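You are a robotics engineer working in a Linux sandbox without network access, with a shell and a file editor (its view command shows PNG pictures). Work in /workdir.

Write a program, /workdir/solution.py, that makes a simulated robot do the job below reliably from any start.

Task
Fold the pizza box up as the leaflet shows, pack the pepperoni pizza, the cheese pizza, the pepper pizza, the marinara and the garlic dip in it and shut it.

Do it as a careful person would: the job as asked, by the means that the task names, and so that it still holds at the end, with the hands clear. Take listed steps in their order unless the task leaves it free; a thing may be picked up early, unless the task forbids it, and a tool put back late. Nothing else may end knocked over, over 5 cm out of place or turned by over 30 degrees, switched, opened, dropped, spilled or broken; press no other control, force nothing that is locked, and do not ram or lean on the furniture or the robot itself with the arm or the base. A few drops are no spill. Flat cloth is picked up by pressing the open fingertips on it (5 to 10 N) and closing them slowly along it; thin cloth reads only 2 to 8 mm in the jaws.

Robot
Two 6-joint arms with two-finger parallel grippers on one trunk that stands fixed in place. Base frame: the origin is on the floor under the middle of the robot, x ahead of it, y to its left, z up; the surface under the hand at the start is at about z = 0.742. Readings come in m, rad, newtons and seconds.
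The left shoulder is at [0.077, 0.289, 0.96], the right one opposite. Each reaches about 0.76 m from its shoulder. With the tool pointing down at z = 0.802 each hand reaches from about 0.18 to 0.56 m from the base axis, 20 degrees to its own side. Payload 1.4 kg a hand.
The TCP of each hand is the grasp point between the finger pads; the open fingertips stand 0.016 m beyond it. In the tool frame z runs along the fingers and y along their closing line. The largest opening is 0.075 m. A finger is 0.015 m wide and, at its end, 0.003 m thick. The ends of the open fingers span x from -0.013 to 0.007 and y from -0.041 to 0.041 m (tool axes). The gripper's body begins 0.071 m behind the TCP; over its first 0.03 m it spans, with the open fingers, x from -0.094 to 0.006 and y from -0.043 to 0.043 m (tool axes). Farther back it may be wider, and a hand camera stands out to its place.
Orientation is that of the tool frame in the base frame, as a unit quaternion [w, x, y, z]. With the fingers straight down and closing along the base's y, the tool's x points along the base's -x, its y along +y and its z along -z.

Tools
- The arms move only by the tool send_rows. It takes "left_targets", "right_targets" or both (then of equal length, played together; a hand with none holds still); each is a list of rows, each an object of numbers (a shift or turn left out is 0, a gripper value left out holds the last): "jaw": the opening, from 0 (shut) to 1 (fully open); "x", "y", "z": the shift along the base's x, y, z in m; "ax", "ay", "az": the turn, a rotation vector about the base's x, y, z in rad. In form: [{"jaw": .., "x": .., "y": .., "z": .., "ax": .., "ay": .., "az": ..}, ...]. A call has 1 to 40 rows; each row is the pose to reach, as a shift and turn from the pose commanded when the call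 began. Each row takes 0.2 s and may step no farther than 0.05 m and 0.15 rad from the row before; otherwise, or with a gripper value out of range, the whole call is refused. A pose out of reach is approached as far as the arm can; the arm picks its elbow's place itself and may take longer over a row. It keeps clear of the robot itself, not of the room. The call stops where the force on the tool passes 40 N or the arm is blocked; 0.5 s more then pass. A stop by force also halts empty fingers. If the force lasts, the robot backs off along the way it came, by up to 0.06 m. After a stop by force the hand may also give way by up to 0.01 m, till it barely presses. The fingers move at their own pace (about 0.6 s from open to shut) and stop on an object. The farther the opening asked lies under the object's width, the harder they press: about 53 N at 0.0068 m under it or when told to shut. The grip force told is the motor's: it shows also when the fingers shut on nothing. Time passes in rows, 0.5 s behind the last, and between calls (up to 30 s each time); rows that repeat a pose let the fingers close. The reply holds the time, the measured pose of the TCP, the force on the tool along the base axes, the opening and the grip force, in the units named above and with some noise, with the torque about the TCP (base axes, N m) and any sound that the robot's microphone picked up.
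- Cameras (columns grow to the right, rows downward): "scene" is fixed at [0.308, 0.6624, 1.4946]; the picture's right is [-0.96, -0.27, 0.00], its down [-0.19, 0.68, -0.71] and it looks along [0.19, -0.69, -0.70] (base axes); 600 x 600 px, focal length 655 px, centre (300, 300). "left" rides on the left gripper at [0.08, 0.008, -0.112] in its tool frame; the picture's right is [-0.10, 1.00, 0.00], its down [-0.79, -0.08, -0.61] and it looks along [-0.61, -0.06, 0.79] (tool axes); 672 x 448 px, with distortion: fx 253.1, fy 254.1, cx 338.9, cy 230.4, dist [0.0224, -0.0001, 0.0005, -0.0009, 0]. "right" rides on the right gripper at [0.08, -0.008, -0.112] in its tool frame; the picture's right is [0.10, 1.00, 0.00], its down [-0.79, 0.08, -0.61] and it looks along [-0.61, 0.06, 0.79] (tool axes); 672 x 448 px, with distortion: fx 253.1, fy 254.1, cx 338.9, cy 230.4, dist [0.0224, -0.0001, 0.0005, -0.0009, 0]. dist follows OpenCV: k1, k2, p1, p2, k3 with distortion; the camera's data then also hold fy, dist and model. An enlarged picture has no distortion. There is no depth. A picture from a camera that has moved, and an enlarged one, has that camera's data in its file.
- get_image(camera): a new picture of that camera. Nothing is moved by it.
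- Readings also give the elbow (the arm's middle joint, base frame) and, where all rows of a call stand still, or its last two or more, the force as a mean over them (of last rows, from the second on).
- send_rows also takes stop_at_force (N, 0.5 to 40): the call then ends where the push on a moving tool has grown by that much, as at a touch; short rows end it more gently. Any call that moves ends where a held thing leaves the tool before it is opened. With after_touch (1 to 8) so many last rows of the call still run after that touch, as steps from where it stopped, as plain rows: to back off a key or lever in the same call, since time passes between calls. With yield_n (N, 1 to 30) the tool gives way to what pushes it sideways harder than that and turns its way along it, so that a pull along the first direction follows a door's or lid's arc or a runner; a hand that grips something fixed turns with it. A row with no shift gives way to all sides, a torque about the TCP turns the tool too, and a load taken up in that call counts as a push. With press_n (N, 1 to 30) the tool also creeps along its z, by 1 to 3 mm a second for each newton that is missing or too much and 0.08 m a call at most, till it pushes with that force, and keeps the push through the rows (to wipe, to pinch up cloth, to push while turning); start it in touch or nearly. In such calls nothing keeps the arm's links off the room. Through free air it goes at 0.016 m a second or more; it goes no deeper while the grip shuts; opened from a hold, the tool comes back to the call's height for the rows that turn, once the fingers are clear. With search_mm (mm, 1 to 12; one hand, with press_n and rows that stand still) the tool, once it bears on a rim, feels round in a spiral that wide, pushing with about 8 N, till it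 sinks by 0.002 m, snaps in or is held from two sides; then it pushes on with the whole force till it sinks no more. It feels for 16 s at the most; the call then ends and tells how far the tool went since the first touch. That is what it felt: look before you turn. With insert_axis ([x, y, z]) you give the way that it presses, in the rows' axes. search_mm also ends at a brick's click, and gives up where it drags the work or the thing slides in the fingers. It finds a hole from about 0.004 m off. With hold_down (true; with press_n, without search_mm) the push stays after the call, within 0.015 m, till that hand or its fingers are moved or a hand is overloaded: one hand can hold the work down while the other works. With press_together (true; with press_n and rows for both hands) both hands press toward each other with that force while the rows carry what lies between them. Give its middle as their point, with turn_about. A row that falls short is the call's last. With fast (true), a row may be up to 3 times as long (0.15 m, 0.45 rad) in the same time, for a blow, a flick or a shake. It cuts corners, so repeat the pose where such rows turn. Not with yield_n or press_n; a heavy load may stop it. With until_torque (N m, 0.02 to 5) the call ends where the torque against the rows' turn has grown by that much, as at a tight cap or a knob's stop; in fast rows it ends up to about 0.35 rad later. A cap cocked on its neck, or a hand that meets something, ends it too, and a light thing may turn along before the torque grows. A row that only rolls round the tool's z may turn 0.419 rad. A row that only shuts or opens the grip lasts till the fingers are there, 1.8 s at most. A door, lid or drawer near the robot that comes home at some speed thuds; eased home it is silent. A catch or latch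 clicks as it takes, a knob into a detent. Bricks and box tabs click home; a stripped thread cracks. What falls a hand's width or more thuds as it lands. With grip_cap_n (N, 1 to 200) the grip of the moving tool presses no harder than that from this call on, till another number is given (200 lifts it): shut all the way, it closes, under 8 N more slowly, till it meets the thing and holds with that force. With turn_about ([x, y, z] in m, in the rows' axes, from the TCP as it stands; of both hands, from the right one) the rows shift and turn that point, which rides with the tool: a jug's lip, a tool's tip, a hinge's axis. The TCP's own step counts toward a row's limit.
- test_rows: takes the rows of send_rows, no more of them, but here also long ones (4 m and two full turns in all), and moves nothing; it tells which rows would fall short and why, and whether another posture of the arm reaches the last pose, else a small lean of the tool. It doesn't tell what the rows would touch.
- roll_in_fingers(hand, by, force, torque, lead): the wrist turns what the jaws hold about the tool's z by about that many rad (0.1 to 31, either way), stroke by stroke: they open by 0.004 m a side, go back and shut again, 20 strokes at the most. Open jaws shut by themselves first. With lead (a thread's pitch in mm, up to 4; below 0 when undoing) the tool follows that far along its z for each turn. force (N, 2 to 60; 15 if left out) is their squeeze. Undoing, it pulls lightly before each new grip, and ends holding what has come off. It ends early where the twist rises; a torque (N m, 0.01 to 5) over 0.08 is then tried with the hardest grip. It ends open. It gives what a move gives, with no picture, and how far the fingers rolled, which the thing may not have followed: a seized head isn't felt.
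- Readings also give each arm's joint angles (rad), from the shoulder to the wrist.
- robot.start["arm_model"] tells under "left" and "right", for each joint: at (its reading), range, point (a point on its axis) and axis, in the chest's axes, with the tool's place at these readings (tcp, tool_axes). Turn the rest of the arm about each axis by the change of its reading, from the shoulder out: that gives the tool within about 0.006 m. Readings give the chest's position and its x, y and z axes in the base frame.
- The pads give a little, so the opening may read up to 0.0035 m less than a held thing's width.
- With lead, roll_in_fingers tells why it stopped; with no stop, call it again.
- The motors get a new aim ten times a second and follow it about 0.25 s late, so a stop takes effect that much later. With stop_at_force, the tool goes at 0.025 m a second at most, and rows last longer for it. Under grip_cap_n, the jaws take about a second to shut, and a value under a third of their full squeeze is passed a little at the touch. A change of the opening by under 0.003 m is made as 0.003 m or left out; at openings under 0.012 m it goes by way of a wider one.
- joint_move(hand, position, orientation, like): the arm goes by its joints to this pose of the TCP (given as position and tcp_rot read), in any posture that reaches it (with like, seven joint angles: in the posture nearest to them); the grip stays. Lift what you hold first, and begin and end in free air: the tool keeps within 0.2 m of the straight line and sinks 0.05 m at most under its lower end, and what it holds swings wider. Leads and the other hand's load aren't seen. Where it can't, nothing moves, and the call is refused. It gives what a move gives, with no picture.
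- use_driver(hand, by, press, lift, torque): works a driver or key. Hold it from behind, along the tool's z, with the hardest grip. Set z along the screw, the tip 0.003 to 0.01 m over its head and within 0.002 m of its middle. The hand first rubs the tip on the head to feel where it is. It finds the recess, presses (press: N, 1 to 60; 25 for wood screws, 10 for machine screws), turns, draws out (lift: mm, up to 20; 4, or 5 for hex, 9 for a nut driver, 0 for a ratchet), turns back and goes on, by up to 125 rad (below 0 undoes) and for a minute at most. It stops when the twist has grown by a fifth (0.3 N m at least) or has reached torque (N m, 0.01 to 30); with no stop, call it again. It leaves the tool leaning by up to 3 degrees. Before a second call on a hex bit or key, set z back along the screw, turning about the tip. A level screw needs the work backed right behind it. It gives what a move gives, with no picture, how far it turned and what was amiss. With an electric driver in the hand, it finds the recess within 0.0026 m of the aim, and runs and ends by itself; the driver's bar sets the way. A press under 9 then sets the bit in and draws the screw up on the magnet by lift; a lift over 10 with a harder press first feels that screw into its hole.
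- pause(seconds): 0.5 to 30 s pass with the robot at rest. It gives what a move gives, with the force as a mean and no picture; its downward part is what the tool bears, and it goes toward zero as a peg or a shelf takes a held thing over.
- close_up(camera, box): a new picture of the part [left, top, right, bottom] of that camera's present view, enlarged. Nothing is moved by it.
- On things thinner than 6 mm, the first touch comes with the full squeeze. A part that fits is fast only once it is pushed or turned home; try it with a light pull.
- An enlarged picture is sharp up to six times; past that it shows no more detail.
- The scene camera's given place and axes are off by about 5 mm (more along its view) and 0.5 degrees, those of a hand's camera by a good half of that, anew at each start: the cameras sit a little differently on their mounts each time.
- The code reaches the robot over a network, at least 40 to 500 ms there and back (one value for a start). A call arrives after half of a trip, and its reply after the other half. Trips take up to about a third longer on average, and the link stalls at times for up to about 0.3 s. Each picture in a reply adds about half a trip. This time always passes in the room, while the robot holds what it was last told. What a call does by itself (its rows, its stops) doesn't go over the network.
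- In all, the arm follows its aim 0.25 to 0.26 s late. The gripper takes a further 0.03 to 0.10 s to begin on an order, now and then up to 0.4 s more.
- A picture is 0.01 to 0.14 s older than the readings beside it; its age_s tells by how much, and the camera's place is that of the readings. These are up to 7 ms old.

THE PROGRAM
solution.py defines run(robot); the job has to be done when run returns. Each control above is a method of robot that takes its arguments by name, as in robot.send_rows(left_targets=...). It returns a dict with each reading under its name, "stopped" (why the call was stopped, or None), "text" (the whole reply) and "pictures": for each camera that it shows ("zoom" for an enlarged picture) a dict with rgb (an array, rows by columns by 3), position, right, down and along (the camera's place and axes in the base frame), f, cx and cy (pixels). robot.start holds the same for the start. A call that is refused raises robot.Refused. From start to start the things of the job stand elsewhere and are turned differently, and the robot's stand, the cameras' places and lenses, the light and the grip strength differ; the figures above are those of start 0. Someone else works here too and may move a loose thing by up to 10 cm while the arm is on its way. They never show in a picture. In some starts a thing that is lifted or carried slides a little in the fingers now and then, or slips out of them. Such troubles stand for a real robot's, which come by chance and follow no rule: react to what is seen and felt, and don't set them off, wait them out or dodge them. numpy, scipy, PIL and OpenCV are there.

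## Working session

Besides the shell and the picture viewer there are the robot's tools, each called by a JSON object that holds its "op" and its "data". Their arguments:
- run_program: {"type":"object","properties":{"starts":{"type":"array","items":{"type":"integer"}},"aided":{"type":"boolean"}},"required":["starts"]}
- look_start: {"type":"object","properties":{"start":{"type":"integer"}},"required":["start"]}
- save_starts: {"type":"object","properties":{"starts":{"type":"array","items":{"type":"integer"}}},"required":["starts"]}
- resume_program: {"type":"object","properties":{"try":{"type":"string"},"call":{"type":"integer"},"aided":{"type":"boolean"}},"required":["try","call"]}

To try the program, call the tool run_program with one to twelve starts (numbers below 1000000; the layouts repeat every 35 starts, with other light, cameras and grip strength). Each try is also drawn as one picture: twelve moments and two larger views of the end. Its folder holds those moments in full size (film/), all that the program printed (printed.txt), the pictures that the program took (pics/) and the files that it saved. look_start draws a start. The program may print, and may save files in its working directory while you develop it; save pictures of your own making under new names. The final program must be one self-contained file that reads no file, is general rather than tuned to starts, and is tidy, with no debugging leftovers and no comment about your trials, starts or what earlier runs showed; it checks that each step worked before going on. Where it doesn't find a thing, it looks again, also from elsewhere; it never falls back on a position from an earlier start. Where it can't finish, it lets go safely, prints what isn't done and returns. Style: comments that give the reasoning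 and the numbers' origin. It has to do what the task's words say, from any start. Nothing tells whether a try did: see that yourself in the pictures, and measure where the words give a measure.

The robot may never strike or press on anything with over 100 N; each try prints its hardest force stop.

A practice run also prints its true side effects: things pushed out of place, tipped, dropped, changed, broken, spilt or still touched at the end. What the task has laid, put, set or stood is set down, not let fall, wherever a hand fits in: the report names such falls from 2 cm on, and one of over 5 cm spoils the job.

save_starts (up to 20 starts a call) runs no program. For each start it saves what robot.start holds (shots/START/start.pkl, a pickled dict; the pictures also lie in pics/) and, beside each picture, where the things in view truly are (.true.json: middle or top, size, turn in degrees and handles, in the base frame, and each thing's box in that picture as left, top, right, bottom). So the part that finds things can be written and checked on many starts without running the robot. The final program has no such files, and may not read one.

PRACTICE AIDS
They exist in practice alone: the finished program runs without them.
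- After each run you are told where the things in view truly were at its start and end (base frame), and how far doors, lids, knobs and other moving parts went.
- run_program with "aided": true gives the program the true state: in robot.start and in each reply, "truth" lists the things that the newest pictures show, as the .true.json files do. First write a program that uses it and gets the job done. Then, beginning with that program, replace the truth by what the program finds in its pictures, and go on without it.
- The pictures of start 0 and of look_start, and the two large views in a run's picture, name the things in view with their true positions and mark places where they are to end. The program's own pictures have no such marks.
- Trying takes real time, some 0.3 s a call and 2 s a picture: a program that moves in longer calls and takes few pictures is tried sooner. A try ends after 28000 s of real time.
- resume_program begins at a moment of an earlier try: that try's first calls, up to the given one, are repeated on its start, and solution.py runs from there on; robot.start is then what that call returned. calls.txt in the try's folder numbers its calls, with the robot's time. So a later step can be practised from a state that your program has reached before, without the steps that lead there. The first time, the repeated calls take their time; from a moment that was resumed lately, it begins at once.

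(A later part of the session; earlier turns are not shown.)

```bash
cd /workdir && cat src/12_food.py src/13_pack.py
```

```text
# ---------------------------------------------------------------------------------------------
# Finding the food by the outline of its top: a pizza's cheese, which is ringed with sauce, and
# a dip's lid. A thing's frame lies in the middle of its foot, with x away from a pizza's crust.
# ---------------------------------------------------------------------------------------------

def ring(radius):
    """Points round a circle, and their outward normals."""
    normals = np.array([(cos(angle), sin(angle)) for angle in range(0, 360, 6)])
    return radius * normals, normals


def oblong(first, last, half):
    start, end, normals = sides_of([(first, -half), (last, -half), (last, half), (first, half)])
    return np.linspace(start, end, 17, axis=1)[:, 1:-1].reshape(-1, 2), np.repeat(normals, 15, 0)


def prism(points, height):
    return np.array([(x, y, z) for x, y in points for z in (0, height)])


# As measured in pictures: the whole thing's corners, the height of the outline, its points and their normals.
Shape = namedtuple("Shape", "corners level points normals")
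PIZZA = Shape(prism(mirrored([(-43, 21), (43, 21)]), 19), 16.0, *oblong(-33, 41, 19))
DIP = Shape(prism(ring(22.5)[0][::5], 21), 21.0, *ring(22.5))
PEPPERONI = PIZZA._replace(    # its cheese also ends at three slices of sausage
    points=np.vstack([PIZZA.points] + [middle + ring(10.3)[0][::3] for middle in ((-20, -2.5), (4, 1), (28, -1))]),
    normals=np.vstack([PIZZA.normals] + 3 * [-DIP.normals[::3]]))
FOOD = {"pepper pizza": PIZZA, "cheese pizza": PIZZA, "pepperoni pizza": PEPPERONI, "garlic dip": DIP, "marinara": DIP}
CHANGES = np.array(list(itertools.product(range(-3, 4), repeat=4)))    # steps in x, y, z and yaw
WELL_SEEN = 0.82    # true outlines mostly score over 0.9, chance ones under 0.75


def tint(name, colours):
    """How red or yellow colours are, as this thing's top is."""
    if name == "marinara":
        return (colours[..., 0] - colours[..., 1]) / 200
    if name == "garlic dip":
        return (colours[..., :2].min(-1) - 0.8 * colours[..., 2]) / 200
    red, green, blue = np.moveaxis(np.log(colours + 40), -1, 0)
    return np.minimum(red, green) - 0.4 * blue


def named(shape, colours, border):
    """Which of the things of this shape, if any, has these colours along a line over its top, and this one at its border."""
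    red, green, blue = border
    hue = 60 * (green - blue) / max(red - min(green, blue), 1)
    if blue > 0.85 * red:
        return None
    if shape is DIP:
        # Both lids bear print, which other round things don't.
        rough = np.abs(np.diff(colours[:, 1], 2)).mean() / red
        return "marinara" if -20 < hue < 15 and rough > 0.026 else "garlic dip" if 35 < hue < 70 and rough > 0.013 else None
    greener = np.log((colours[:, 1] + 10) / (colours[:, 0] + 10) * (red + 10) / (green + 10))
    if not 25 < hue < 70:
        return None
    if np.quantile(np.abs(greener[2:] - greener[:-2]), 0.9) < 0.045:
        return "cheese pizza"
    return "pepper pizza" if np.quantile(greener, 0.95) > 0.14 else "pepperoni pizza" if np.quantile(greener, 0.3) < -0.06 else None


def likely_places(name, way, colours, seen, step):
    """(row, column, yaw) where the edges in a picture from above best follow a thing's outline."""
    shape, image = FOOD[name], cv2.GaussianBlur(tint(name, colours), (0, 0), 0.8)
    slopes = np.dstack([cv2.Sobel(image, -1, 0, 1), cv2.Sobel(image, -1, 1, 0)]) / 8
    slopes *= cv2.erode(np.float32(seen), np.ones((5, 5)))[..., None] / (np.linalg.norm(slopes, axis=2, keepdims=True) + 0.02)
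    half, yaws, scores = int(50 / step), way + np.arange(-90, 90, 5) if shape is not DIP else [way], []
    for yaw in yaws:
        template, rotation = np.zeros((2 * half + 1, 2 * half + 1, 2), np.float32), rz(yaw)[:2, :2]
        np.subtract.at(template, tuple(np.int32(shape.points @ rotation.T / step + half + 0.5).T), shape.normals @ rotation.T)
        scores.append(cv2.matchTemplate(slopes, template, cv2.TM_CCORR) / len(shape.points))
    best = np.max(scores, 0)
    rows, columns = np.nonzero((best > 0.25) & (best == cv2.dilate(best, np.ones((half, half)))))
    order = np.argsort(-best[rows, columns])[:6]
    return [(row + half, column + half, yaws[np.argmax([score[row, column] for score in scores])])
            for row, column in zip(rows[order], columns[order])]


def fit_food(belief, view, name, guess):
    """Draw a thing's outline onto a picture from a guess of its pose. Gives how well it fits (0 to 1) and the pose."""
    shape, (camera, _) = FOOD[name], belief.camera(view)
    colours = cv2.GaussianBlur(view.rgb.astype(np.float32), (0, 0), 0.7)
    image, to_camera = tint(name, colours), inverse(camera)

    def on_top(place, points):
        return apply(place, np.c_[points, np.full(len(points), shape.level)])

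    def sample(picture, points):
        return map_coordinates(picture, view.project(apply(to_camera, points)).T[::-1], order=1, mode="nearest")

    def visible(points):
        hidden = [hides(*part, camera[:3, 3], points, 1) for part in belief.robot_solids(view.camera) + belief.box_solids()]
        return view.within(view.project(apply(to_camera, points))) & ~np.any(hidden, 0)

    def colours_at(points):
        return np.transpose([sample(colours[..., channel], points) for channel in range(3)])

    shown, place = visible(on_top(guess, shape.points + 2 * shape.normals)), guess
    if shown.mean() < 0.6:
        return 0, guess
    points, normals, spacing, half = shape.points[shown], shape.normals[shown], 0.33, 50
    across = points[:, None] + normals[:, None] * spacing * np.arange(-half, half + 1)[:, None]
    for stride in (2.0, 0.8, 0.3):
        # How steeply the tint falls on the way out across each point, and how far each change would move that point.
        profiles = sample(image, on_top(place, across.reshape(-1, 2))).reshape(len(points), -1)
        falls = np.maximum(-gaussian_filter1d(profiles, 1.5, order=1) / spacing, 0)
        eye = apply(inverse(place), camera[:3, 3])
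        slopes = np.c_[normals, np.sum((points - eye[:2]) * normals, 1) / (eye[2] - shape.level),
                       np.radians(points[:, 0] * normals[:, 1] - points[:, 1] * normals[:, 0])]
        changes = stride * CHANGES * (1, 1, 1, shape is not DIP)
        index = np.clip(np.int32(changes @ slopes.T / spacing + half + 0.5), 0, 2 * half)
        merits = gaussian_filter1d(np.log1p(falls / 0.03), 1.5 * stride)[np.arange(len(points)), index].mean(1)
        best = np.argmax(merits - ((place[2, 3] + changes[:, 2] - guess[2, 3]) / 40) ** 2)
        place = place @ pose(changes[best, :3], rz(changes[best, 3]))
    score = np.tanh(gaussian_filter1d(falls, 3)[np.arange(len(points)), index[best]] / 0.025).mean()
    rim = shape.points[:60]
    *inside, border = (on_top(place, share * rim + (1 - share) * rim.mean(0)) for share in (0.2, 0.35, 0.5, 0.65, 0.85))
    inside, border = (points[visible(points)] for points in (np.vstack(inside), border))
    if len(inside) < 140 or len(border) < 35 or named(shape, colours_at(inside), np.median(colours_at(border), 0)) != name:
        return 0, guess
    return score * min(shown.mean() + 0.15, 1), place


def find_food(belief, view, expected, middle, reach):
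    """The poses of the food that a picture shows within reach of a point, or where it is expected."""
    step, found = 2.0, {}
    xs, ys = (np.arange(value - reach, value + reach, step) for value in middle[:2])
    height = belief["box"][2] + 22    # the tops, be it on the board, on the table or in the box
    colours, seen = from_above(belief, view, xs, ys, height)
    for name, shape in FOOD.items():
        # A crust is hard to tell from the board. It is taken to start on the left; 8 mm of error would do no harm.
        way = yaw_of(expected[name]) if name in expected else -90
        fits = [fit_food(belief, view, name, pose((xs[row], ys[column], height - shape.level), rz(yaw)))
                for row, column, yaw in likely_places(name, way, colours, seen, step)]
        if name in expected:
            score, place = fit_food(belief, view, name, expected[name])
            fits.append((score + 0.12, place))
        score, place = max(fits, key=lambda fit: fit[0], default=(0, None))
        tell_food(name,fits)    # DEV
        if score > WELL_SEEN:
            found[name] = place
    return found


def note_food(cell, view, middle, reach=190):
    """Take in the food that a picture shows, and give its names."""
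    found = find_food(cell.belief, view, cell.food, middle, reach)
    for name, place in found.items():
        cell.put_food(name, place)
    return set(found)


def look_for(cell, name):
    """Look where a thing last was or else behind the other food, also with the scene camera, and then all over the table."""
    first = sorted((place[:3, 3] + (40, 0, 0) for place in cell.loose.values()), key=lambda point: point[0])[-1:]
    spots = 3 * ([cell.food[name][:3, 3]] if name in cell.food else first)
    spots += [apply(cell.lane, (x, y, 0)) for y in (250, 120, 380, 0) for x in (-20, 120, 260)]
    for number, spot in enumerate(spots):
        hand = nearer_hand(spot)
        cell.park(OTHER[hand])
        with contextlib.suppress(Trouble):
            view = cell.view_of(hand, spot + (0, 0, 20), 220, (0, -60, 60)[number % 3])
            cell.belief.see_box(view)
            if name in note_food(cell, view, spot):
                return
        if number % 3 == 2 and name in note_food(cell, cell.close_up(spot, 330), spot, 330):
            return
    raise Trouble(f"the {name} isn't to be found")


# ---------------------------------------------------------------------------------------------
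# Packing. The pizzas lie side by side against the back ears and the dips in front of them, which
# leaves a few millimetres along the walls for the lid's flaps.
# ---------------------------------------------------------------------------------------------

# Soft food dents from 7 N on. The jaws close slowly only when told to shut all the way under a
# cap, and they go in steps of 3 mm, which pass the cap by up to 3 N on a pizza.
PIZZA_GRIP, DIP_GRIP = 3.0, 4.0
CARRIED = 66.0     # the foot of a thing clears the walls at this height
# The way of each thing's foot into its place. It comes down where there is room and is then
# moved up to its neighbour, so that the arm's errors of 2 or 3 mm don't add up.
WAYS_IN = {"pepper pizza": [(14, -42, 6), (31, -54, 4)],
           "cheese pizza": [(14, 5, 6), (31, -7, 4)],
           "pepperoni pizza": [(14, 51, 6), (31, 49, 4)],
           "marinara": [(-33, -40, 28), (-46, -40, 26), (-46, -40, 6), (-35, -40, 4)],
           "garlic dip": [(-33, 40, 28), (-46, 40, 26), (-46, 40, 6), (-35, 40, 4)]}


def food_hold(slant):
    """The tool's pose on a thing: the middle of the pads' lowest part over its middle, the tips 3 mm above its foot."""
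    tool = pose((0, 0, 0), ry(-slant) @ DOWN) @ pose((4, 0, -6))
    return pose((0, 0, 3 - apply(tool, FINGER_POINTS)[:, 2].min())) @ tool


def breadth(name):
    return np.ptp(FOOD[name].corners[:, 1])


def put_path(belief, name, hold):
    """From over the box into a thing's place, and away."""
    way = WAYS_IN[name]
    steps = [Step(belief.box @ pose(point) @ hold, breadth(name) - 4, squeeze=True)
             for point in [(*way[0][:2], CARRIED), *way, (*way[-1][:2], -1)]]
    free = Step(steps[-1].tool, breadth(name) + 5)
    return steps[:1], steps[1:], [free, raised(free, CARRIED)]


def pack_path(cell, name, twist, slant, askew):
    """Take a thing into the box. Where the hand comes askew, the jaws turn it.

    In the box the fingers are meant to nudge the neighbours, so those steps are rated with narrower jaws.
    """
    hold = food_hold(slant)
    held = Step(cell.food[name] @ pose((0, 0, 0), rz(twist + askew)) @ hold, breadth(name) - 4, squeeze=True)
    around = Step(held.tool, breadth(name) + (8 if name in cell.packed else 20 + abs(askew) / 3))
    over, down, leave = put_path(cell.belief, name, hold)
    lifted = raised(held, over[0].tool[2, 3] - held.tool[2, 3])
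    carry = [blend(lifted, over[0], share)._replace(load=apply(inverse(hold), FOOD[name].corners)) for share in np.linspace(0, 1, 10)]
    return [raised(around, 60), raised(around, 26)], [around, held], carry, [step._replace(gap=20) for step in down + leave]


def pack_options(cell, name):
    turns = itertools.product((0, 180), (0, -12, 12)) if FOOD[name] is not DIP else itertools.product(range(0, 360, 20), [0])
    return [(abs(askew) / 2 + abs(slant - 15) / 8, partial(pack_path, cell, name, twist, slant, askew))
            for (twist, askew), slant in itertools.product(turns, (-8, 0, 8, 15, 25, 35))]


def rake_path(cell, name, twist, lean, heading, distance):
    """The flat of the shut fingers comes down behind a thing and draws it along."""
    frame = cell.food[name] @ pose((0, 0, 0), rz(twist))
    behind, drawn = (fingers_at(frame, (breadth(name) / 2 + 16 - way, -3 * sin(heading), 6), ry(-lean) @ rz(heading))
                     for way in (0, distance))
    return [raised(behind, 60), raised(behind, 24)], [behind, drawn], [raised(blend(behind, drawn, 1 - 20 / distance), 8), raised(drawn, 60)]


def reach_for_food(cell, name, options):
    """Go to just over a thing and look, till it is seen to lie where the hand went."""
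    for _ in range(5):
        place = cell.food[name]
        cost, hand, make, _ = cell.choose(options, (name, "base"))
        if make is None:
            raise Trouble(f"no arm can get at the {name}")
        note('chose',hand,f'{cost:.1f}',make.func.__name__,brief(make.args[2:]),None)    # DEV
        cell.park(OTHER[hand])
        cell.go(hand, make()[0][0])
        cell.settle(hand, make()[0][1:])
        if name not in note_food(cell, cell.picture(hand), place[:3, 3]):
            cell.lift_off(hand)
            look_for(cell, name)
        elif np.abs(apply(cell.food[name], FOOD[name].corners) - apply(place, FOOD[name].corners)).max() < 10:
            return hand, make
        else:
            cell.lift_off(hand)
    raise Trouble(f"the {name} doesn't stay in its place")


def holds(cell, hand, name):
    return -12 < cell.belief.gap(hand) - breadth(name) < 5


def check_held(cell, hand, name):
    if not holds(cell, hand, name):
        raise Trouble(f"the {name} isn't in the {hand} hand")


def aim_at_box(cell, hand, name, hold):
    """From over the box, see where it stands, and follow it if it has been moved."""
    belief = cell.belief
    for _ in range(4):
        check_held(cell, hand, name)
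        view, before = cell.picture(hand), belief["box"][:2]
        belief.box_may_slide(3)
        seen = belief.see_box(view, 0.6) or find_box(belief, view) or find_box(belief, cell.picture("scene"))
        if seen and np.linalg.norm(belief["box"][:2] - before) < 8:
            return
        cell.move(hand, [raised(put_path(belief, name, hold)[0][0], 0 if seen else 50)])
    raise Trouble("the box isn't to be found")


def draw_nearer(cell, name, farthest):
    """Bring a thing within this distance of an arm's foot. A leaning finger reaches 120 mm farther than the jaws."""
    distance = min(np.linalg.norm((cell.food[name][:3, 3] - arm.chain.points[0])[:2]) for arm in cell.arms.values())
    if distance > farthest:
        twists = (90, -90) if FOOD[name] is not DIP else range(0, 360, 30)
        options = [(lean / 8, partial(rake_path, cell, name, twist, lean, heading, distance - farthest + 50))
                   for twist, lean, heading in itertools.product(twists, (22, 30, 38, 45), (90, -90))]
        hand, make = reach_for_food(cell, name, options)
        near, draw, leave = make()
        cell.settle(hand, near[1:])
        cell.move(hand, draw + leave, speed=40)
        cell.put_food(name, pose(draw[1].tool[:3, 3] - draw[0].tool[:3, 3]) @ cell.food[name])
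        look_for(cell, name)


def pack(cell, name, attempt):
    belief, options = cell.belief, pack_options(cell, name)
    look_for(cell, name)
    draw_nearer(cell, name, 510 if attempt else 550)
    places = [in_lane(cell, x, yaw, left) for x in (370, 330, 410) for yaw, left in ((-20, 15), (0, 0), (-35, 25))]
    make_room(cell, places, partial(cell.choose, options, (name, "base")), 200)
    hand, make = reach_for_food(cell, name, options)
    near, (around, held), carry, _ = make()
    twist, hold = make.args[2], food_hold(make.args[3])
    cell.settle(hand, near[1:])
    cell.move(hand, [around], speed=50, rest=1)
    show(cell,hand,'around')    # DEV
    cell.move(hand, [held], rest=10, grip_cap_n=DIP_GRIP if FOOD[name] is DIP else PIZZA_GRIP)
    show(cell,hand,'held');snap(cell,cam=hand)    # DEV
    try:
        check_held(cell, hand, name)
        cell.move(hand, carry, speed=80, rest=1)
        aim_at_box(cell, hand, name, hold)
        over, down, leave = put_path(belief, name, hold)
        cell.settle(hand, over)
        check_held(cell, hand, name)
        cell.move(hand, down, speed=40, rest=2)
    except Trouble:
        now = cell.arms[hand].aimed()
        if holds(cell, hand, name):    # take it back
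            cell.move(hand, [raised(now, carry[0].tool[2, 3] - now.tool[2, 3]), carry[0], held], speed=80, rest=1)
        cell.move(hand, [cell.arms[hand].aimed()._replace(gap=max(around.gap, belief.gap(hand) + 4), squeeze=False)], rest=3)
        raise
    show(cell,hand,'down')    # DEV
    cell.move(hand, leave[:1], rest=4)
    cell.move(hand, leave[1:], speed=50)
    cell.put_food(name, down[-1].tool @ inverse(hold) @ pose((0, 0, 0), rz(-twist)))
    belief.box_may_slide(4)
    look_for(cell, name)


def room_round(cell, name):
    """The least room between a thing and the walls, less what the lid's flaps take."""
    if name not in cell.packed:
        return -np.inf
    x, y, z = apply(cell.packed[name], FOOD[name].corners).T
    return min(x.min() + 64, HALF_X + 2 - x.max(), 83 - np.abs(y).max(), 32 - z.max())
```

```bash
cd /workdir && cat src/08_motion.py
```

```text
# ---------------------------------------------------------------------------------------------
# Moving. The joints are springs with friction, so the command has to lead the wanted path by
# the friction's dead band, and a push is made by leading it farther still.
# ---------------------------------------------------------------------------------------------

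OPEN = 75.0
DOWN = np.diag([-1.0, 1.0, -1.0])    # fingers down, closing along y, camera toward the robot
DEAD_BAND = np.radians([0.26, 0.62, 0.56, 0.37, 0.3, 0.41])    # lag of each joint in free moves
STIFFNESS = np.array([80.0, 80, 80, 10, 10, 10])               # N m per rad
LONGEST_LEAD = np.radians(21)    # a joint that lags by 30 degrees counts as blocked
OTHER = {"left": "right", "right": "left"}
# Spots of the blank where one hand may pin it to the table while the other one works.
ON_BASE = mirrored([(-25, 35), (5, 30), (20, 35), (30, 35), (28, 18)])
ANYWHERE = mirrored([(-150, 70), (-105, 75), (0, 30), (105, 70), (170, 105), (235, 105)])

# One pose on a path: the tool's true pose, the opening, the fingertips' push (N) and twist (N m),
# whether the jaws squeeze what holds them that far apart, the crease angles that differ by then,
# and the corners of what is carried, in the tool frame.
NO_PUSH = np.zeros(6)
Step = namedtuple("Step", "tool gap push squeeze folds load", defaults=[NO_PUSH, False, {}, np.zeros((0, 3))])


def fingers_at(frame, point, rotation=np.eye(3), gap=0.0, push=(0, 0, 0), **more):
    """The step that has the middle of the fingertips at a point of a frame, turned from straight down."""
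    return Step(frame @ pose(point, rotation @ DOWN) @ pose(-TIP), gap, np.r_[frame[:3, :3] @ push, 0, 0, 0], **more)


def leaning(bearing, lean):
    """The turn that swings the fingertips from straight down toward a bearing."""
    return rz(bearing) @ ry(-lean) @ rz(-bearing)


def drawn_back(step, distance):
    return step._replace(tool=step.tool @ pose((0, 0, -distance)), push=NO_PUSH)


def raised(step, height):
    return step._replace(tool=pose((0, 0, height)) @ step.tool, push=NO_PUSH)


def bearing_on(step, point, force):
    """The step with a push and twist that amount to this force at a point of what is held."""
    return step._replace(push=np.r_[force, np.cross(point - apply(step.tool, TIP), force) / 1000])


def blend(first, last, share):
    return last._replace(tool=between(first.tool, last.tool, share), gap=first.gap + share * (last.gap - first.gap),
                         push=first.push + share * (last.push - first.push))


def rows_between(first, last, speed):
    """How many rows of 0.2 s it takes; a radian counts as 200 mm and a newton as 2 mm."""
    way = max(np.linalg.norm(last.tool[:3, 3] - first.tool[:3, 3]), abs(last.gap - first.gap) / 2,
              200 * np.linalg.norm(rotvec(last.tool[:3, :3] @ first.tool[:3, :3].T)),
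              2 * np.linalg.norm(last.push - first.push))
    return max(1, int(np.ceil(way / min(0.2 * speed, 28))))


def lead_for(chain, joints, push):
    """By how much the joints have to be commanded ahead to push so."""
    tool, points, axes = chain.forward(joints)
    lead = (np.cross(axes, apply(tool, TIP) - points) @ push[:3] / 1000 + axes @ push[3:]) / STIFFNESS
    return lead / max(1, np.abs(lead).max() / LONGEST_LEAD)


class Trouble(Exception):
    """A step of the job didn't work."""


class Arm:
    """Turns paths of the true tool into the rows of one hand."""

    def __init__(self, hand, belief):
        self.hand, self.belief, self.chain = hand, belief, belief.chains[hand]
        self.step = Step(belief.tool(hand), belief.gap(hand))
        self.take_over()

    def take_over(self):
        """Go on from where the arm is."""
        self.command = read_pose(self.belief.reading, self.hand)
        self.joints = self.belief.joints(self.hand)
        self.heading = np.zeros(6)    # from -1 to 1: the way that each joint last went
        self.step = self.step._replace(tool=self.belief.tool(self.hand), push=NO_PUSH)

    def aimed(self):
        """The present step, with the tool where the newest calibration puts it."""
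        return self.step._replace(tool=self.belief.tool_at(self.hand, self.joints), folds={})

    def advance(self, step):
        """The pose to command for the next step."""
        joints = self.belief.joints_for(self.hand, step.tool)
        self.heading = np.clip(self.heading + (joints - self.joints) / np.radians(0.15), -1, 1)
        self.joints, self.step = joints, step
        lead = self.heading * DEAD_BAND + lead_for(self.chain, joints, step.push)
        return self.chain.forward(self.chain.within(joints + lead))[0]

    def error(self):
        """From the joints to where they should be."""
        return self.joints - self.belief.joints(self.hand)

    def amend(self, share):
        """The robot doesn't tell its command, and changes it where a row falls short: infer it from the error."""
        self.command = self.chain.forward(self.chain.solve(self.command) - share * self.error())[0]

    def lag(self):
        """From the fingertips to where they should be."""
        return apply(self.step.tool, TIP) - apply(self.belief.tool(self.hand), TIP)

    def push_for(self, shift):
        """The push that bends the arm by this much at the fingertips."""
        tool, points, axes = self.chain.forward(self.joints)
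        levers = np.cross(axes, apply(tool, TIP) - points)
        return np.linalg.solve(levers.T / STIFFNESS @ levers / 1000 + 0.5 * np.eye(3), shift)

    def rows(self, steps):
        """The rows for these steps, and the commands from before the first to after the last."""
        origin, rows, commands = self.command, [], [self.command]
        for step in steps:
            target = self.advance(step)
            size = max(np.linalg.norm(target[:3, 3] - self.command[:3, 3]) / 49,    # a row's limits
                       np.linalg.norm(rotvec(target[:3, :3] @ self.command[:3, :3].T)) / 0.148)
            self.command = between(self.command, target, 1 / max(size, 1))
            values = np.r_[(self.command[:3, 3] - origin[:3, 3]) / 1000, rotvec(self.command[:3, :3] @ origin[:3, :3].T),
                           0 if step.squeeze else np.clip(step.gap / OPEN, 0, 1)]
            rows.append(dict(zip(("x", "y", "z", "ax", "ay", "az", "jaw"), values.tolist())))
            commands.append(self.command)
        return rows, commands


class Planner:
    """Rates the paths of one hand by the room that they leave."""

    # The robot refuses to bring a hand nearer to its trunk than this.
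    TRUNK = staticmethod(distance_to([(np.eye(4), block((-200, -450, 0), (168, 450, 868)))]
                                     + [(pose((60, y, 0)), block((-85, -85, 0), (85, 85, 1020))) for y in (300, -300)]))

    def __init__(self, cell, hand, touching=(), other_joints=(None,)):
        self.belief, self.hand, self.chain = cell.belief, hand, cell.belief.chains[hand]
        self.other = distance_to([part for joints in other_joints for part in self.belief.arm_solids(OTHER[hand], joints)])
        self.clutter = distance_to(cell.clutter(any(name in FOOD for name in touching)))
        self.things = cell.tall_things() + [(place, solid(FOOD[name].corners)) for name, place in cell.food.items() if name not in touching]
        self.things += [(self.belief.box, block((-200, -200, 0), (300, 200, 215)))] * cell.lost    # its lid may stand anywhere
        self.apart = np.array([name not in touching for name in PANELS])
        self.boxes, self.postures = {}, {}

    def joints(self, step):
        key = step.tool.tobytes()
        if key not in self.postures:
            self.postures[key] = self.belief.joints_for(self.hand, step.tool)
        return self.postures[key]

    def card(self, folds):
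        """The distance to the panels and other things that are not to be touched, and the points of the panels' edges."""
        key = tuple((name, np.asarray(value).tobytes()) for name, value in folds.items())
        if key not in self.boxes:
            solids = itertools.compress(zip(self.belief.panels(folds).values(), PANEL_SOLIDS), self.apart)
            self.boxes[key] = distance_to([*solids, *self.things]), self.belief.edges(folds)[self.apart[EDGE_PANEL]]
        return self.boxes[key]

    def cost(self, step, wanted=5.0):
        """0 where there is room on all sides; it grows with the square of what is lacking."""
        joints = self.joints(step)
        local = hand_points(step.gap)
        points = apply(step.tool, local)
        _, _, elbow, wrist, motor, _ = self.chain.forward(joints)[1]
        links = np.r_[np.linspace(elbow, wrist, 6), [motor]]
        robot = min(self.TRUNK(points), self.TRUNK(links) - 45, self.other(points) - 15, self.other(links) - 60)
        if np.linalg.norm(step.push) > 8:    # the robot goes by the commanded pose
            commanded = self.chain.forward(joints + lead_for(self.chain, joints, step.push))[0]
            robot = min(robot, max(self.TRUNK(apply(commanded, local)), 0.5))
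        to_panels, edges = self.card(step.folds)
        card = min(to_panels(np.r_[points, apply(step.tool, step.load)]), to_panels(links) - 38, distance_to(hand_solids(step.tool, step.gap))(edges))
        table = points[local[:, 2] < -10, 2].min() - self.belief["box"][2]
        shortfalls = (wanted - card, wanted - table, (15 - robot) / 5, 3 * (2 - robot), (wanted - self.clutter(points)) / 4)
        return np.sum(np.maximum(shortfalls, 0) ** 2)

    def rating(self, dislike, make, wanted, gather):
        """Ever sharper lower bounds of a path's cost: the joints' room comes first, as it is quickly told."""
        steps, room, worst = sum(make(), []), np.inf, 0
        for step in (steps[0], *steps[:0:-1]):
            room = min(room, self.chain.room(self.joints(step)))
            cost = dislike + max(8 - room, 0) ** 2 / 4 if room > 1.5 else np.inf
            yield cost
        for step in steps:
            worst = gather((worst, self.cost(step, wanted)))
            yield cost + worst

    def best(self, options, wanted=5.0, gather=max, limit=np.inf):
        """Of (dislike, function that makes a path's parts), the least sum of dislike and cost, and that function."""
        queue = sorted((dislike, number, make, self.rating(dislike, make, wanted, gather))
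                       for number, (dislike, make) in enumerate(options))
        while queue and queue[0][0] < limit:
            bound, number, make, rating = heapq.heappop(queue)
            higher = next((cost for cost in rating if cost > bound), None)
            if higher is None:
                return bound, make
            heapq.heappush(queue, (higher, number, make, rating))
        return np.inf, None


def nearer_hand(point):
    return "left" if point[1] > -40 else "right"


def just(*parts):
    """The function that makes a path of these parts."""
    return lambda: parts


class Cell:
    """The robot with what it knows of the table."""

    TABLE_GUESS = 742.0    # from the task; the true height is found by the cameras
    TOO_TIGHT = 100.0      # the cost of a path that cuts 5 mm into the card

    def __init__(self, robot):
        self.robot = robot
        self.belief = Belief(robot.start, {hand: Chain(robot.start, hand) for hand in HANDS})
        self.belief.state[self.belief.part["box"][:3]] = 380, 0, self.TABLE_GUESS    # the middle of the arms' reach
        self.arms = {hand: Arm(hand, self.belief) for hand in HANDS}
        self.scene = View("scene", robot.start["pictures"]["scene"])
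        self.clicks, self.last_moved, self.lost = 0, None, False
        self.lane = None    # the blank's first pose: the strip of table along it is known to be clear
        self.farthest = None    # the greatest x and y at which food has been seen
        self.loose, self.packed = {}, {}    # where food last lay outside the box, and where it lies in the box's frame

    def clutter(self, among_food):
        """Beside the lane lie other things, none taller than the box's walls."""
        sides = ((165, -5 if among_food else 30), (-655, 50))
        return [(self.lane, block((-300, y, -50), (500, y + 500, height))) for y, height in sides]

    def tall_things(self):
        """The leaflet may stand right behind the food, leaning back, and other things to the left of it."""
        if self.farthest is None:
            return []
        corner = pose((*self.farthest, self.belief["box"][2]))
        return [(corner @ pose((55, 0, 0), ry(20)), block((0, -150, -20), (300, 400, 350))),
                *((corner, block((-600, left, -20), (100, 500, height))) for left, height in ((55, 38), (145, 75)))]

    @property
    def food(self):
        return {**self.loose, **{name: self.belief.box @ place for name, place in self.packed.items()}}

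    def put_food(self, name, place):
        inside = inverse(self.belief.box) @ place
        if np.all(np.abs(inside[:3, 3]) < (HALF_X, HALF_Y, 30)):
            self.packed[name] = inside
        else:
            self.loose[name] = place
            self.packed.pop(name, None)
            self.farthest = place[:2, 3] if self.farthest is None else np.maximum(self.farthest, place[:2, 3] - 4)

    def call(self, control, **arguments):
        reply = self.belief.reading = getattr(self.robot, control)(**arguments)
        self.clicks += " ".join(re.findall(r"heard:.*", reply["text"])).count("click")
        return reply

    def move(self, hand, steps, speed=120, rest=0, **options):
        """Take a hand through a list of steps at about this speed (mm/s), then rest so many rows."""
        arm, fine, self.last_moved = self.arms[hand], [], hand
        for first, last in zip([arm.aimed(), *steps], steps):
            count = rows_between(first, last, speed)
            fine += [blend(first, last, (row + 1) / count) for row in range(count)]
        fine += fine[-1:] * rest
        if min(arm.chain.room(self.belief.joints_for(hand, step.tool)) for step in fine) < -3:
            raise Trouble(f"a path is out of the {hand} arm's reach")
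        while fine:
            rows, commands = arm.rows(fine[:40])
            reply = self.call("send_rows", **{hand + "_targets": rows}, **options)
            done = len(rows)
            barred = re.search(r"row (\d+): the arm would meet.*?short by ([\d.]+) m", reply["text"])
            if reply["stopped"]:
                arm.take_over()
                row = re.search(r"row (\d+)", reply["stopped"])
                # Card that turns between the jaws lets them close, which the robot takes for a loss.
                if not (row and "left the tool" in reply["stopped"]):
                    raise Trouble(reply["stopped"])
                done = max(1, int(row[1]))
            elif barred:    # the robot keeps clear of itself, and ends the call there
                done = int(barred[1])
                way = np.linalg.norm((commands[done] - commands[done - 1])[:3, 3])
                arm.command = between(commands[done], commands[done - 1], min(1000 * float(barred[2]) / max(way, 1), 1))
            elif f"row {done}:" in reply["text"]:
                arm.amend(1)
            fine = fine[done:]

    def settle(self, hand, steps, speed=60):
        """Go to each of these steps in free air as exactly as the joints' friction allows."""
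        arm = self.arms[hand]
        for step in steps:
            self.move(hand, [step], speed, rest=1)
            for _ in range(4):
                askew = rotvec(step.tool[:3, :3] @ self.belief.tool(hand)[:3, :3].T)
                if np.linalg.norm(arm.lag()) < 2.5 and np.linalg.norm(askew) < np.radians(0.7):
                    break
                arm.amend(0.6)
                self.move(hand, [step], rest=1)

    def work(self, hand, steps, stride=6, most=12, **options):
        """Go through steps against an unknown resistance, adding the push that the lag calls for."""
        arm, extra = self.arms[hand], np.zeros(6)
        for first, last in zip([arm.aimed(), *steps], steps):
            count = int(np.ceil(np.linalg.norm(last.tool[:3, 3] - first.tool[:3, 3]) / stride + 0.1))
            for row in range(count):
                step = blend(first, last, (row + 1) / count)
                for _ in range(3):
                    self.move(hand, [step._replace(push=step.push + extra)], speed=50, **options)
                    extra[:3] += 0.7 * arm.push_for(arm.lag())
                    extra *= most / max(np.linalg.norm(extra), most)
                    if np.linalg.norm(arm.lag()) < 4:
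                        break
            show(self,hand,f'work {arm.step.push[:3]}')    # DEV

    def go(self, hand, goal):
        """Take a hand through free air, along its joints, leaning the arm back as far as is needed."""
        arm, belief = self.arms[hand], self.belief
        first, last = (arm.chain.within(joints, 0.03, 27) for joints in (arm.joints, belief.joints_for(hand, goal.tool)))

        def way(lift, spread):
            swerve = np.radians([-spread, -lift, 0, 0, 0, 0])
            corners = [first, first + swerve * (0, 1, 1, 1, 1, 1), (first + last) / 2 + swerve,
                       last + swerve * (0, 1, 1, 1, 1, 1), last]
            path = [joints for a, b in zip(corners, corners[1:])
                    for joints in np.linspace(a, b, 1 + int(np.ceil(np.linalg.norm((b - a) * (2, 2, 2, 1, 1, 1)) / 0.1)))[1:]]
            return [[goal._replace(tool=belief.tool_at(hand, joints), folds={}) for joints in [first, *path]]]

        options = [(0.1 * (lift + spread), partial(way, lift, spread)) for lift in (0, 6, 12, 20, 30, 42) for spread in (0, 20)]
        _, make = Planner(self, hand).best(options, wanted=15, gather=sum)
        if make is None:
            raise Trouble(f"the {hand} arm finds no way")
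        self.move(hand, make()[0][-4:0:-3][::-1] + [goal], rest=1)
        arm.amend(1 if np.abs(arm.error()).max() > np.radians(1) else 0.3)

    def parking(self, hand):
        side = 1 if hand == "left" else -1
        return fingers_at(np.eye(4), (330, side * 380, self.TABLE_GUESS + 170), ry(-15), gap=40)

    def lift_off(self, hand):
        step = self.arms[hand].aimed()
        self.move(hand, [raised(step, 0), raised(step, 65)], speed=70)

    def park(self, hand):
        step, goal = self.arms[hand].aimed(), self.parking(hand)
        if step.push.any():    # it holds the box for the other hand, which came last and goes first
            self.park(OTHER[hand])
            self.lift_off(hand)
        if np.linalg.norm(step.tool[:3, 3] - goal.tool[:3, 3]) > 40:
            self.go(hand, goal)

    def let_go(self):
        """After trouble, hands that are down at the work ease off, open up, back away and rise over the walls, the holding one last."""
        for hand in sorted(HANDS, key=lambda hand: hand != self.last_moved):
            step = Step(self.belief.tool(hand), min(self.belief.gap(hand) + 25 * self.arms[hand].step.squeeze, OPEN))
            back, table = drawn_back(step, 60), self.belief["box"][2]
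            if apply(step.tool, TIP)[2] < table + 120:
                with contextlib.suppress(Trouble):
                    self.move(hand, [step, back], speed=50)
                    self.move(hand, [raised(back, max(table + 80 - apply(back.tool, TIP)[2], 0))], speed=50)

    def hold_path(self, spot, bearing, lean, heading, work):
        """Shut fingers pin this spot of the box to the table, while the other hand takes the steps of its work."""
        step = fingers_at(self.belief.box, spot, rz(bearing) @ ry(-lean) @ rz(heading), push=(0, 0, -20))
        height = apply(self.belief.box, spot)[2] + CARD / 2 - apply(step.tool, hand_points(0))[:, 2].min()
        step = step._replace(tool=raised(step, height).tool)
        return [raised(step, 65)], [raised(step, 0), step], [step._replace(folds=other.folds) for other in work]

    def choose_hold(self, hand, spots, parts, limit):
        """The cost and the best way to pin the box down, clear of the other hand's path."""
        belief, work = self.belief, [step for part in parts for step in part[::-4]]
        frames = panel_poses(belief.angles)
        level = [name for name, frame in frames.items()
                 if np.abs(apply(frame, [(x, y, 0) for x, y in PANELS[name][3]])[:, 2]).max() < 6]
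        spots = [apply(frames[name], (*spot, 0)) for spot in spots for name in level if outside(name, np.array(spot)) < 0]
        options = [(lean / 20, partial(self.hold_path, spot, bearing, lean, heading, work)) for spot, bearing, lean, heading
                   in itertools.product(spots, range(-150, 151, 30), (15, 30, 45, 58), range(-180, 180, 45))]
        planner = Planner(self, hand, level, [belief.joints_for(OTHER[hand], step.tool) for step in work])
        return planner.best(options, 10, limit=limit)

    def choose(self, options, touching=(), hands=HANDS, held=(), limit=TOO_TIGHT):
        """The cost, hand and path that are best, the other hand being parked or holding the box down.

        The options are in one list for both hands or in a list for each.
        """
        best = np.inf, None, None, None
        for hand in hands:
            parked = self.belief.joints_for(OTHER[hand], self.parking(OTHER[hand]).tool)
            cost, make = Planner(self, hand, touching, [parked]).best(options[hand] if hand in options else options, limit=limit)
            more, hold = self.choose_hold(OTHER[hand], held, make(), limit - cost) if held and make else (0, None)
            if cost + more < limit:
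                limit, best = cost + more, (cost + more, hand, make, hold)
        return best

    def reach_for(self, options, touching=(), hands=HANDS, held=()):
        """Go to the start of the best path and look. Gives the hand and the function that makes the path."""
        unmoved = False
        for _ in range(4):
            cost, hand, make, hold = self.choose(options, touching, hands, held)
            if make is None:
                raise Trouble("no arm can get there")
            note('chose',hand,f'{cost:.1f}',make.func.__name__,brief(make.args[1:]),hold and hold.args[0])    # DEV
            place, other = self.belief["box"][:2], OTHER[hand]
            self.park(hand if hold else other)
            there = not hold or self.arrive(other, hold()[0][0], place, unmoved)
            if hold and there:
                self.move(other, hold()[1], speed=50)
            if there and self.arrive(hand, make()[0][0], place, unmoved):
                return hand, make
            self.belief.box_may_slide(8)
            self.inspect(hand)
            unmoved = np.linalg.norm(self.belief["box"][:2] - place) < 8
        raise Trouble("the box doesn't stay in its place")

    def arrive(self, hand, step, place, lenient):
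        """Go to a step near the box, and tell whether the box is still in its place.

        The arm's errors change with its posture, so a box that hasn't moved can seem a centimetre off.
        """
        self.go(hand, step)
        self.belief.box_may_slide(2)
        if not self.belief.see_box(self.picture(hand), 0.6):
            return lenient
        return np.linalg.norm(self.belief["box"][:2] - place) < (16 if lenient else 8)

    def check_pinch(self, hand):
        if not 1 < self.belief.gap(hand) < 9:
            raise Trouble(f"the {hand} hand has missed the card")

    def wait(self, seconds):
        while seconds > 0:
            self.call("pause", seconds=float(np.clip(seconds, 0.5, 30)))
            seconds -= 30

    def picture(self, camera):
        return View(camera, self.robot.get_image(camera=camera)["pictures"][camera])

    def close_up(self, point, radius):
        """The scene camera's enlarged picture of a ball round a point."""
        scene = self.scene
        local = apply(inverse(scene.stated), point)
        half = min(scene.focal[0] * radius / local[2], scene.size[0] / 2)
        middle = np.clip(scene.project(local), half, scene.size - half)
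        box = [int(value) for value in (*(middle - half), *(middle + half))]
        return View("scene", self.robot.close_up(camera="scene", box=box)["pictures"]["zoom"])

    def view_of(self, hand, point, distance, heading):
        """A hand camera's picture of a point, from as steeply above as the arm allows."""
        # The point is to show in the half of the picture that the gripper leaves free.
        camera, sight, options = (80, 0, -112), ry(-24)[:, 2], []
        distances = (distance, distance + 50, distance + 100) if self.lost else (distance,)
        for twist, bearing, lean, distance in itertools.product(range(-90, 91, 30), range(-180, 180, 45), (5, 18, 32, 48), distances):
            rotation = leaning(bearing, lean) @ rz(twist) @ DOWN
            step = Step(pose(point - rotation @ (distance * sight + camera), rotation), OPEN)
            slant = np.degrees(np.arccos(-rotation[2] @ sight))
            if slant < 58:
                options.append((slant / 9.5 + abs(twist - heading) / 20, just([step])))
        _, make = Planner(self, hand).best(options, wanted=20, limit=300)
        if make is None:
            raise Trouble(f"the {hand} hand finds no place to look from")
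        self.go(hand, make()[0][0])
        return self.picture(hand)

    def inspect(self, hand):
        """Look at the box from one place after another, till all its creases are known."""
        belief = self.belief
        for _ in range(2):
            seen = False
            for heading in (90, 0, -60, 40):
                self.park(OTHER[hand])
                points = belief.edges({})
                if seen:
                    points = np.r_[points[carried_edges(*belief.vague())], [belief["box"][:3]]]
                with contextlib.suppress(Trouble):
                    view = self.view_of(hand, (points.min(0) + points.max(0)) / 2, 290, heading)
                    seen |= belief.see_box(view) or not seen and find_box(belief, view)
                self.lost = not seen
                if seen and not belief.vague():
                    break
                hand = nearer_hand(belief["box"])
            if seen:
                return
            self.park(hand)
            self.lost = not find_box(belief, self.picture("scene"))
        raise Trouble("the box isn't to be found")

    def tip(self, hand, finger=0):
        """Where a fingertip is in the box's frame."""
        tip = TIP + (0, finger * self.belief.gap(hand) / 2, 0)
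        return apply(inverse(self.belief.box) @ self.belief.tool(hand), tip)
```

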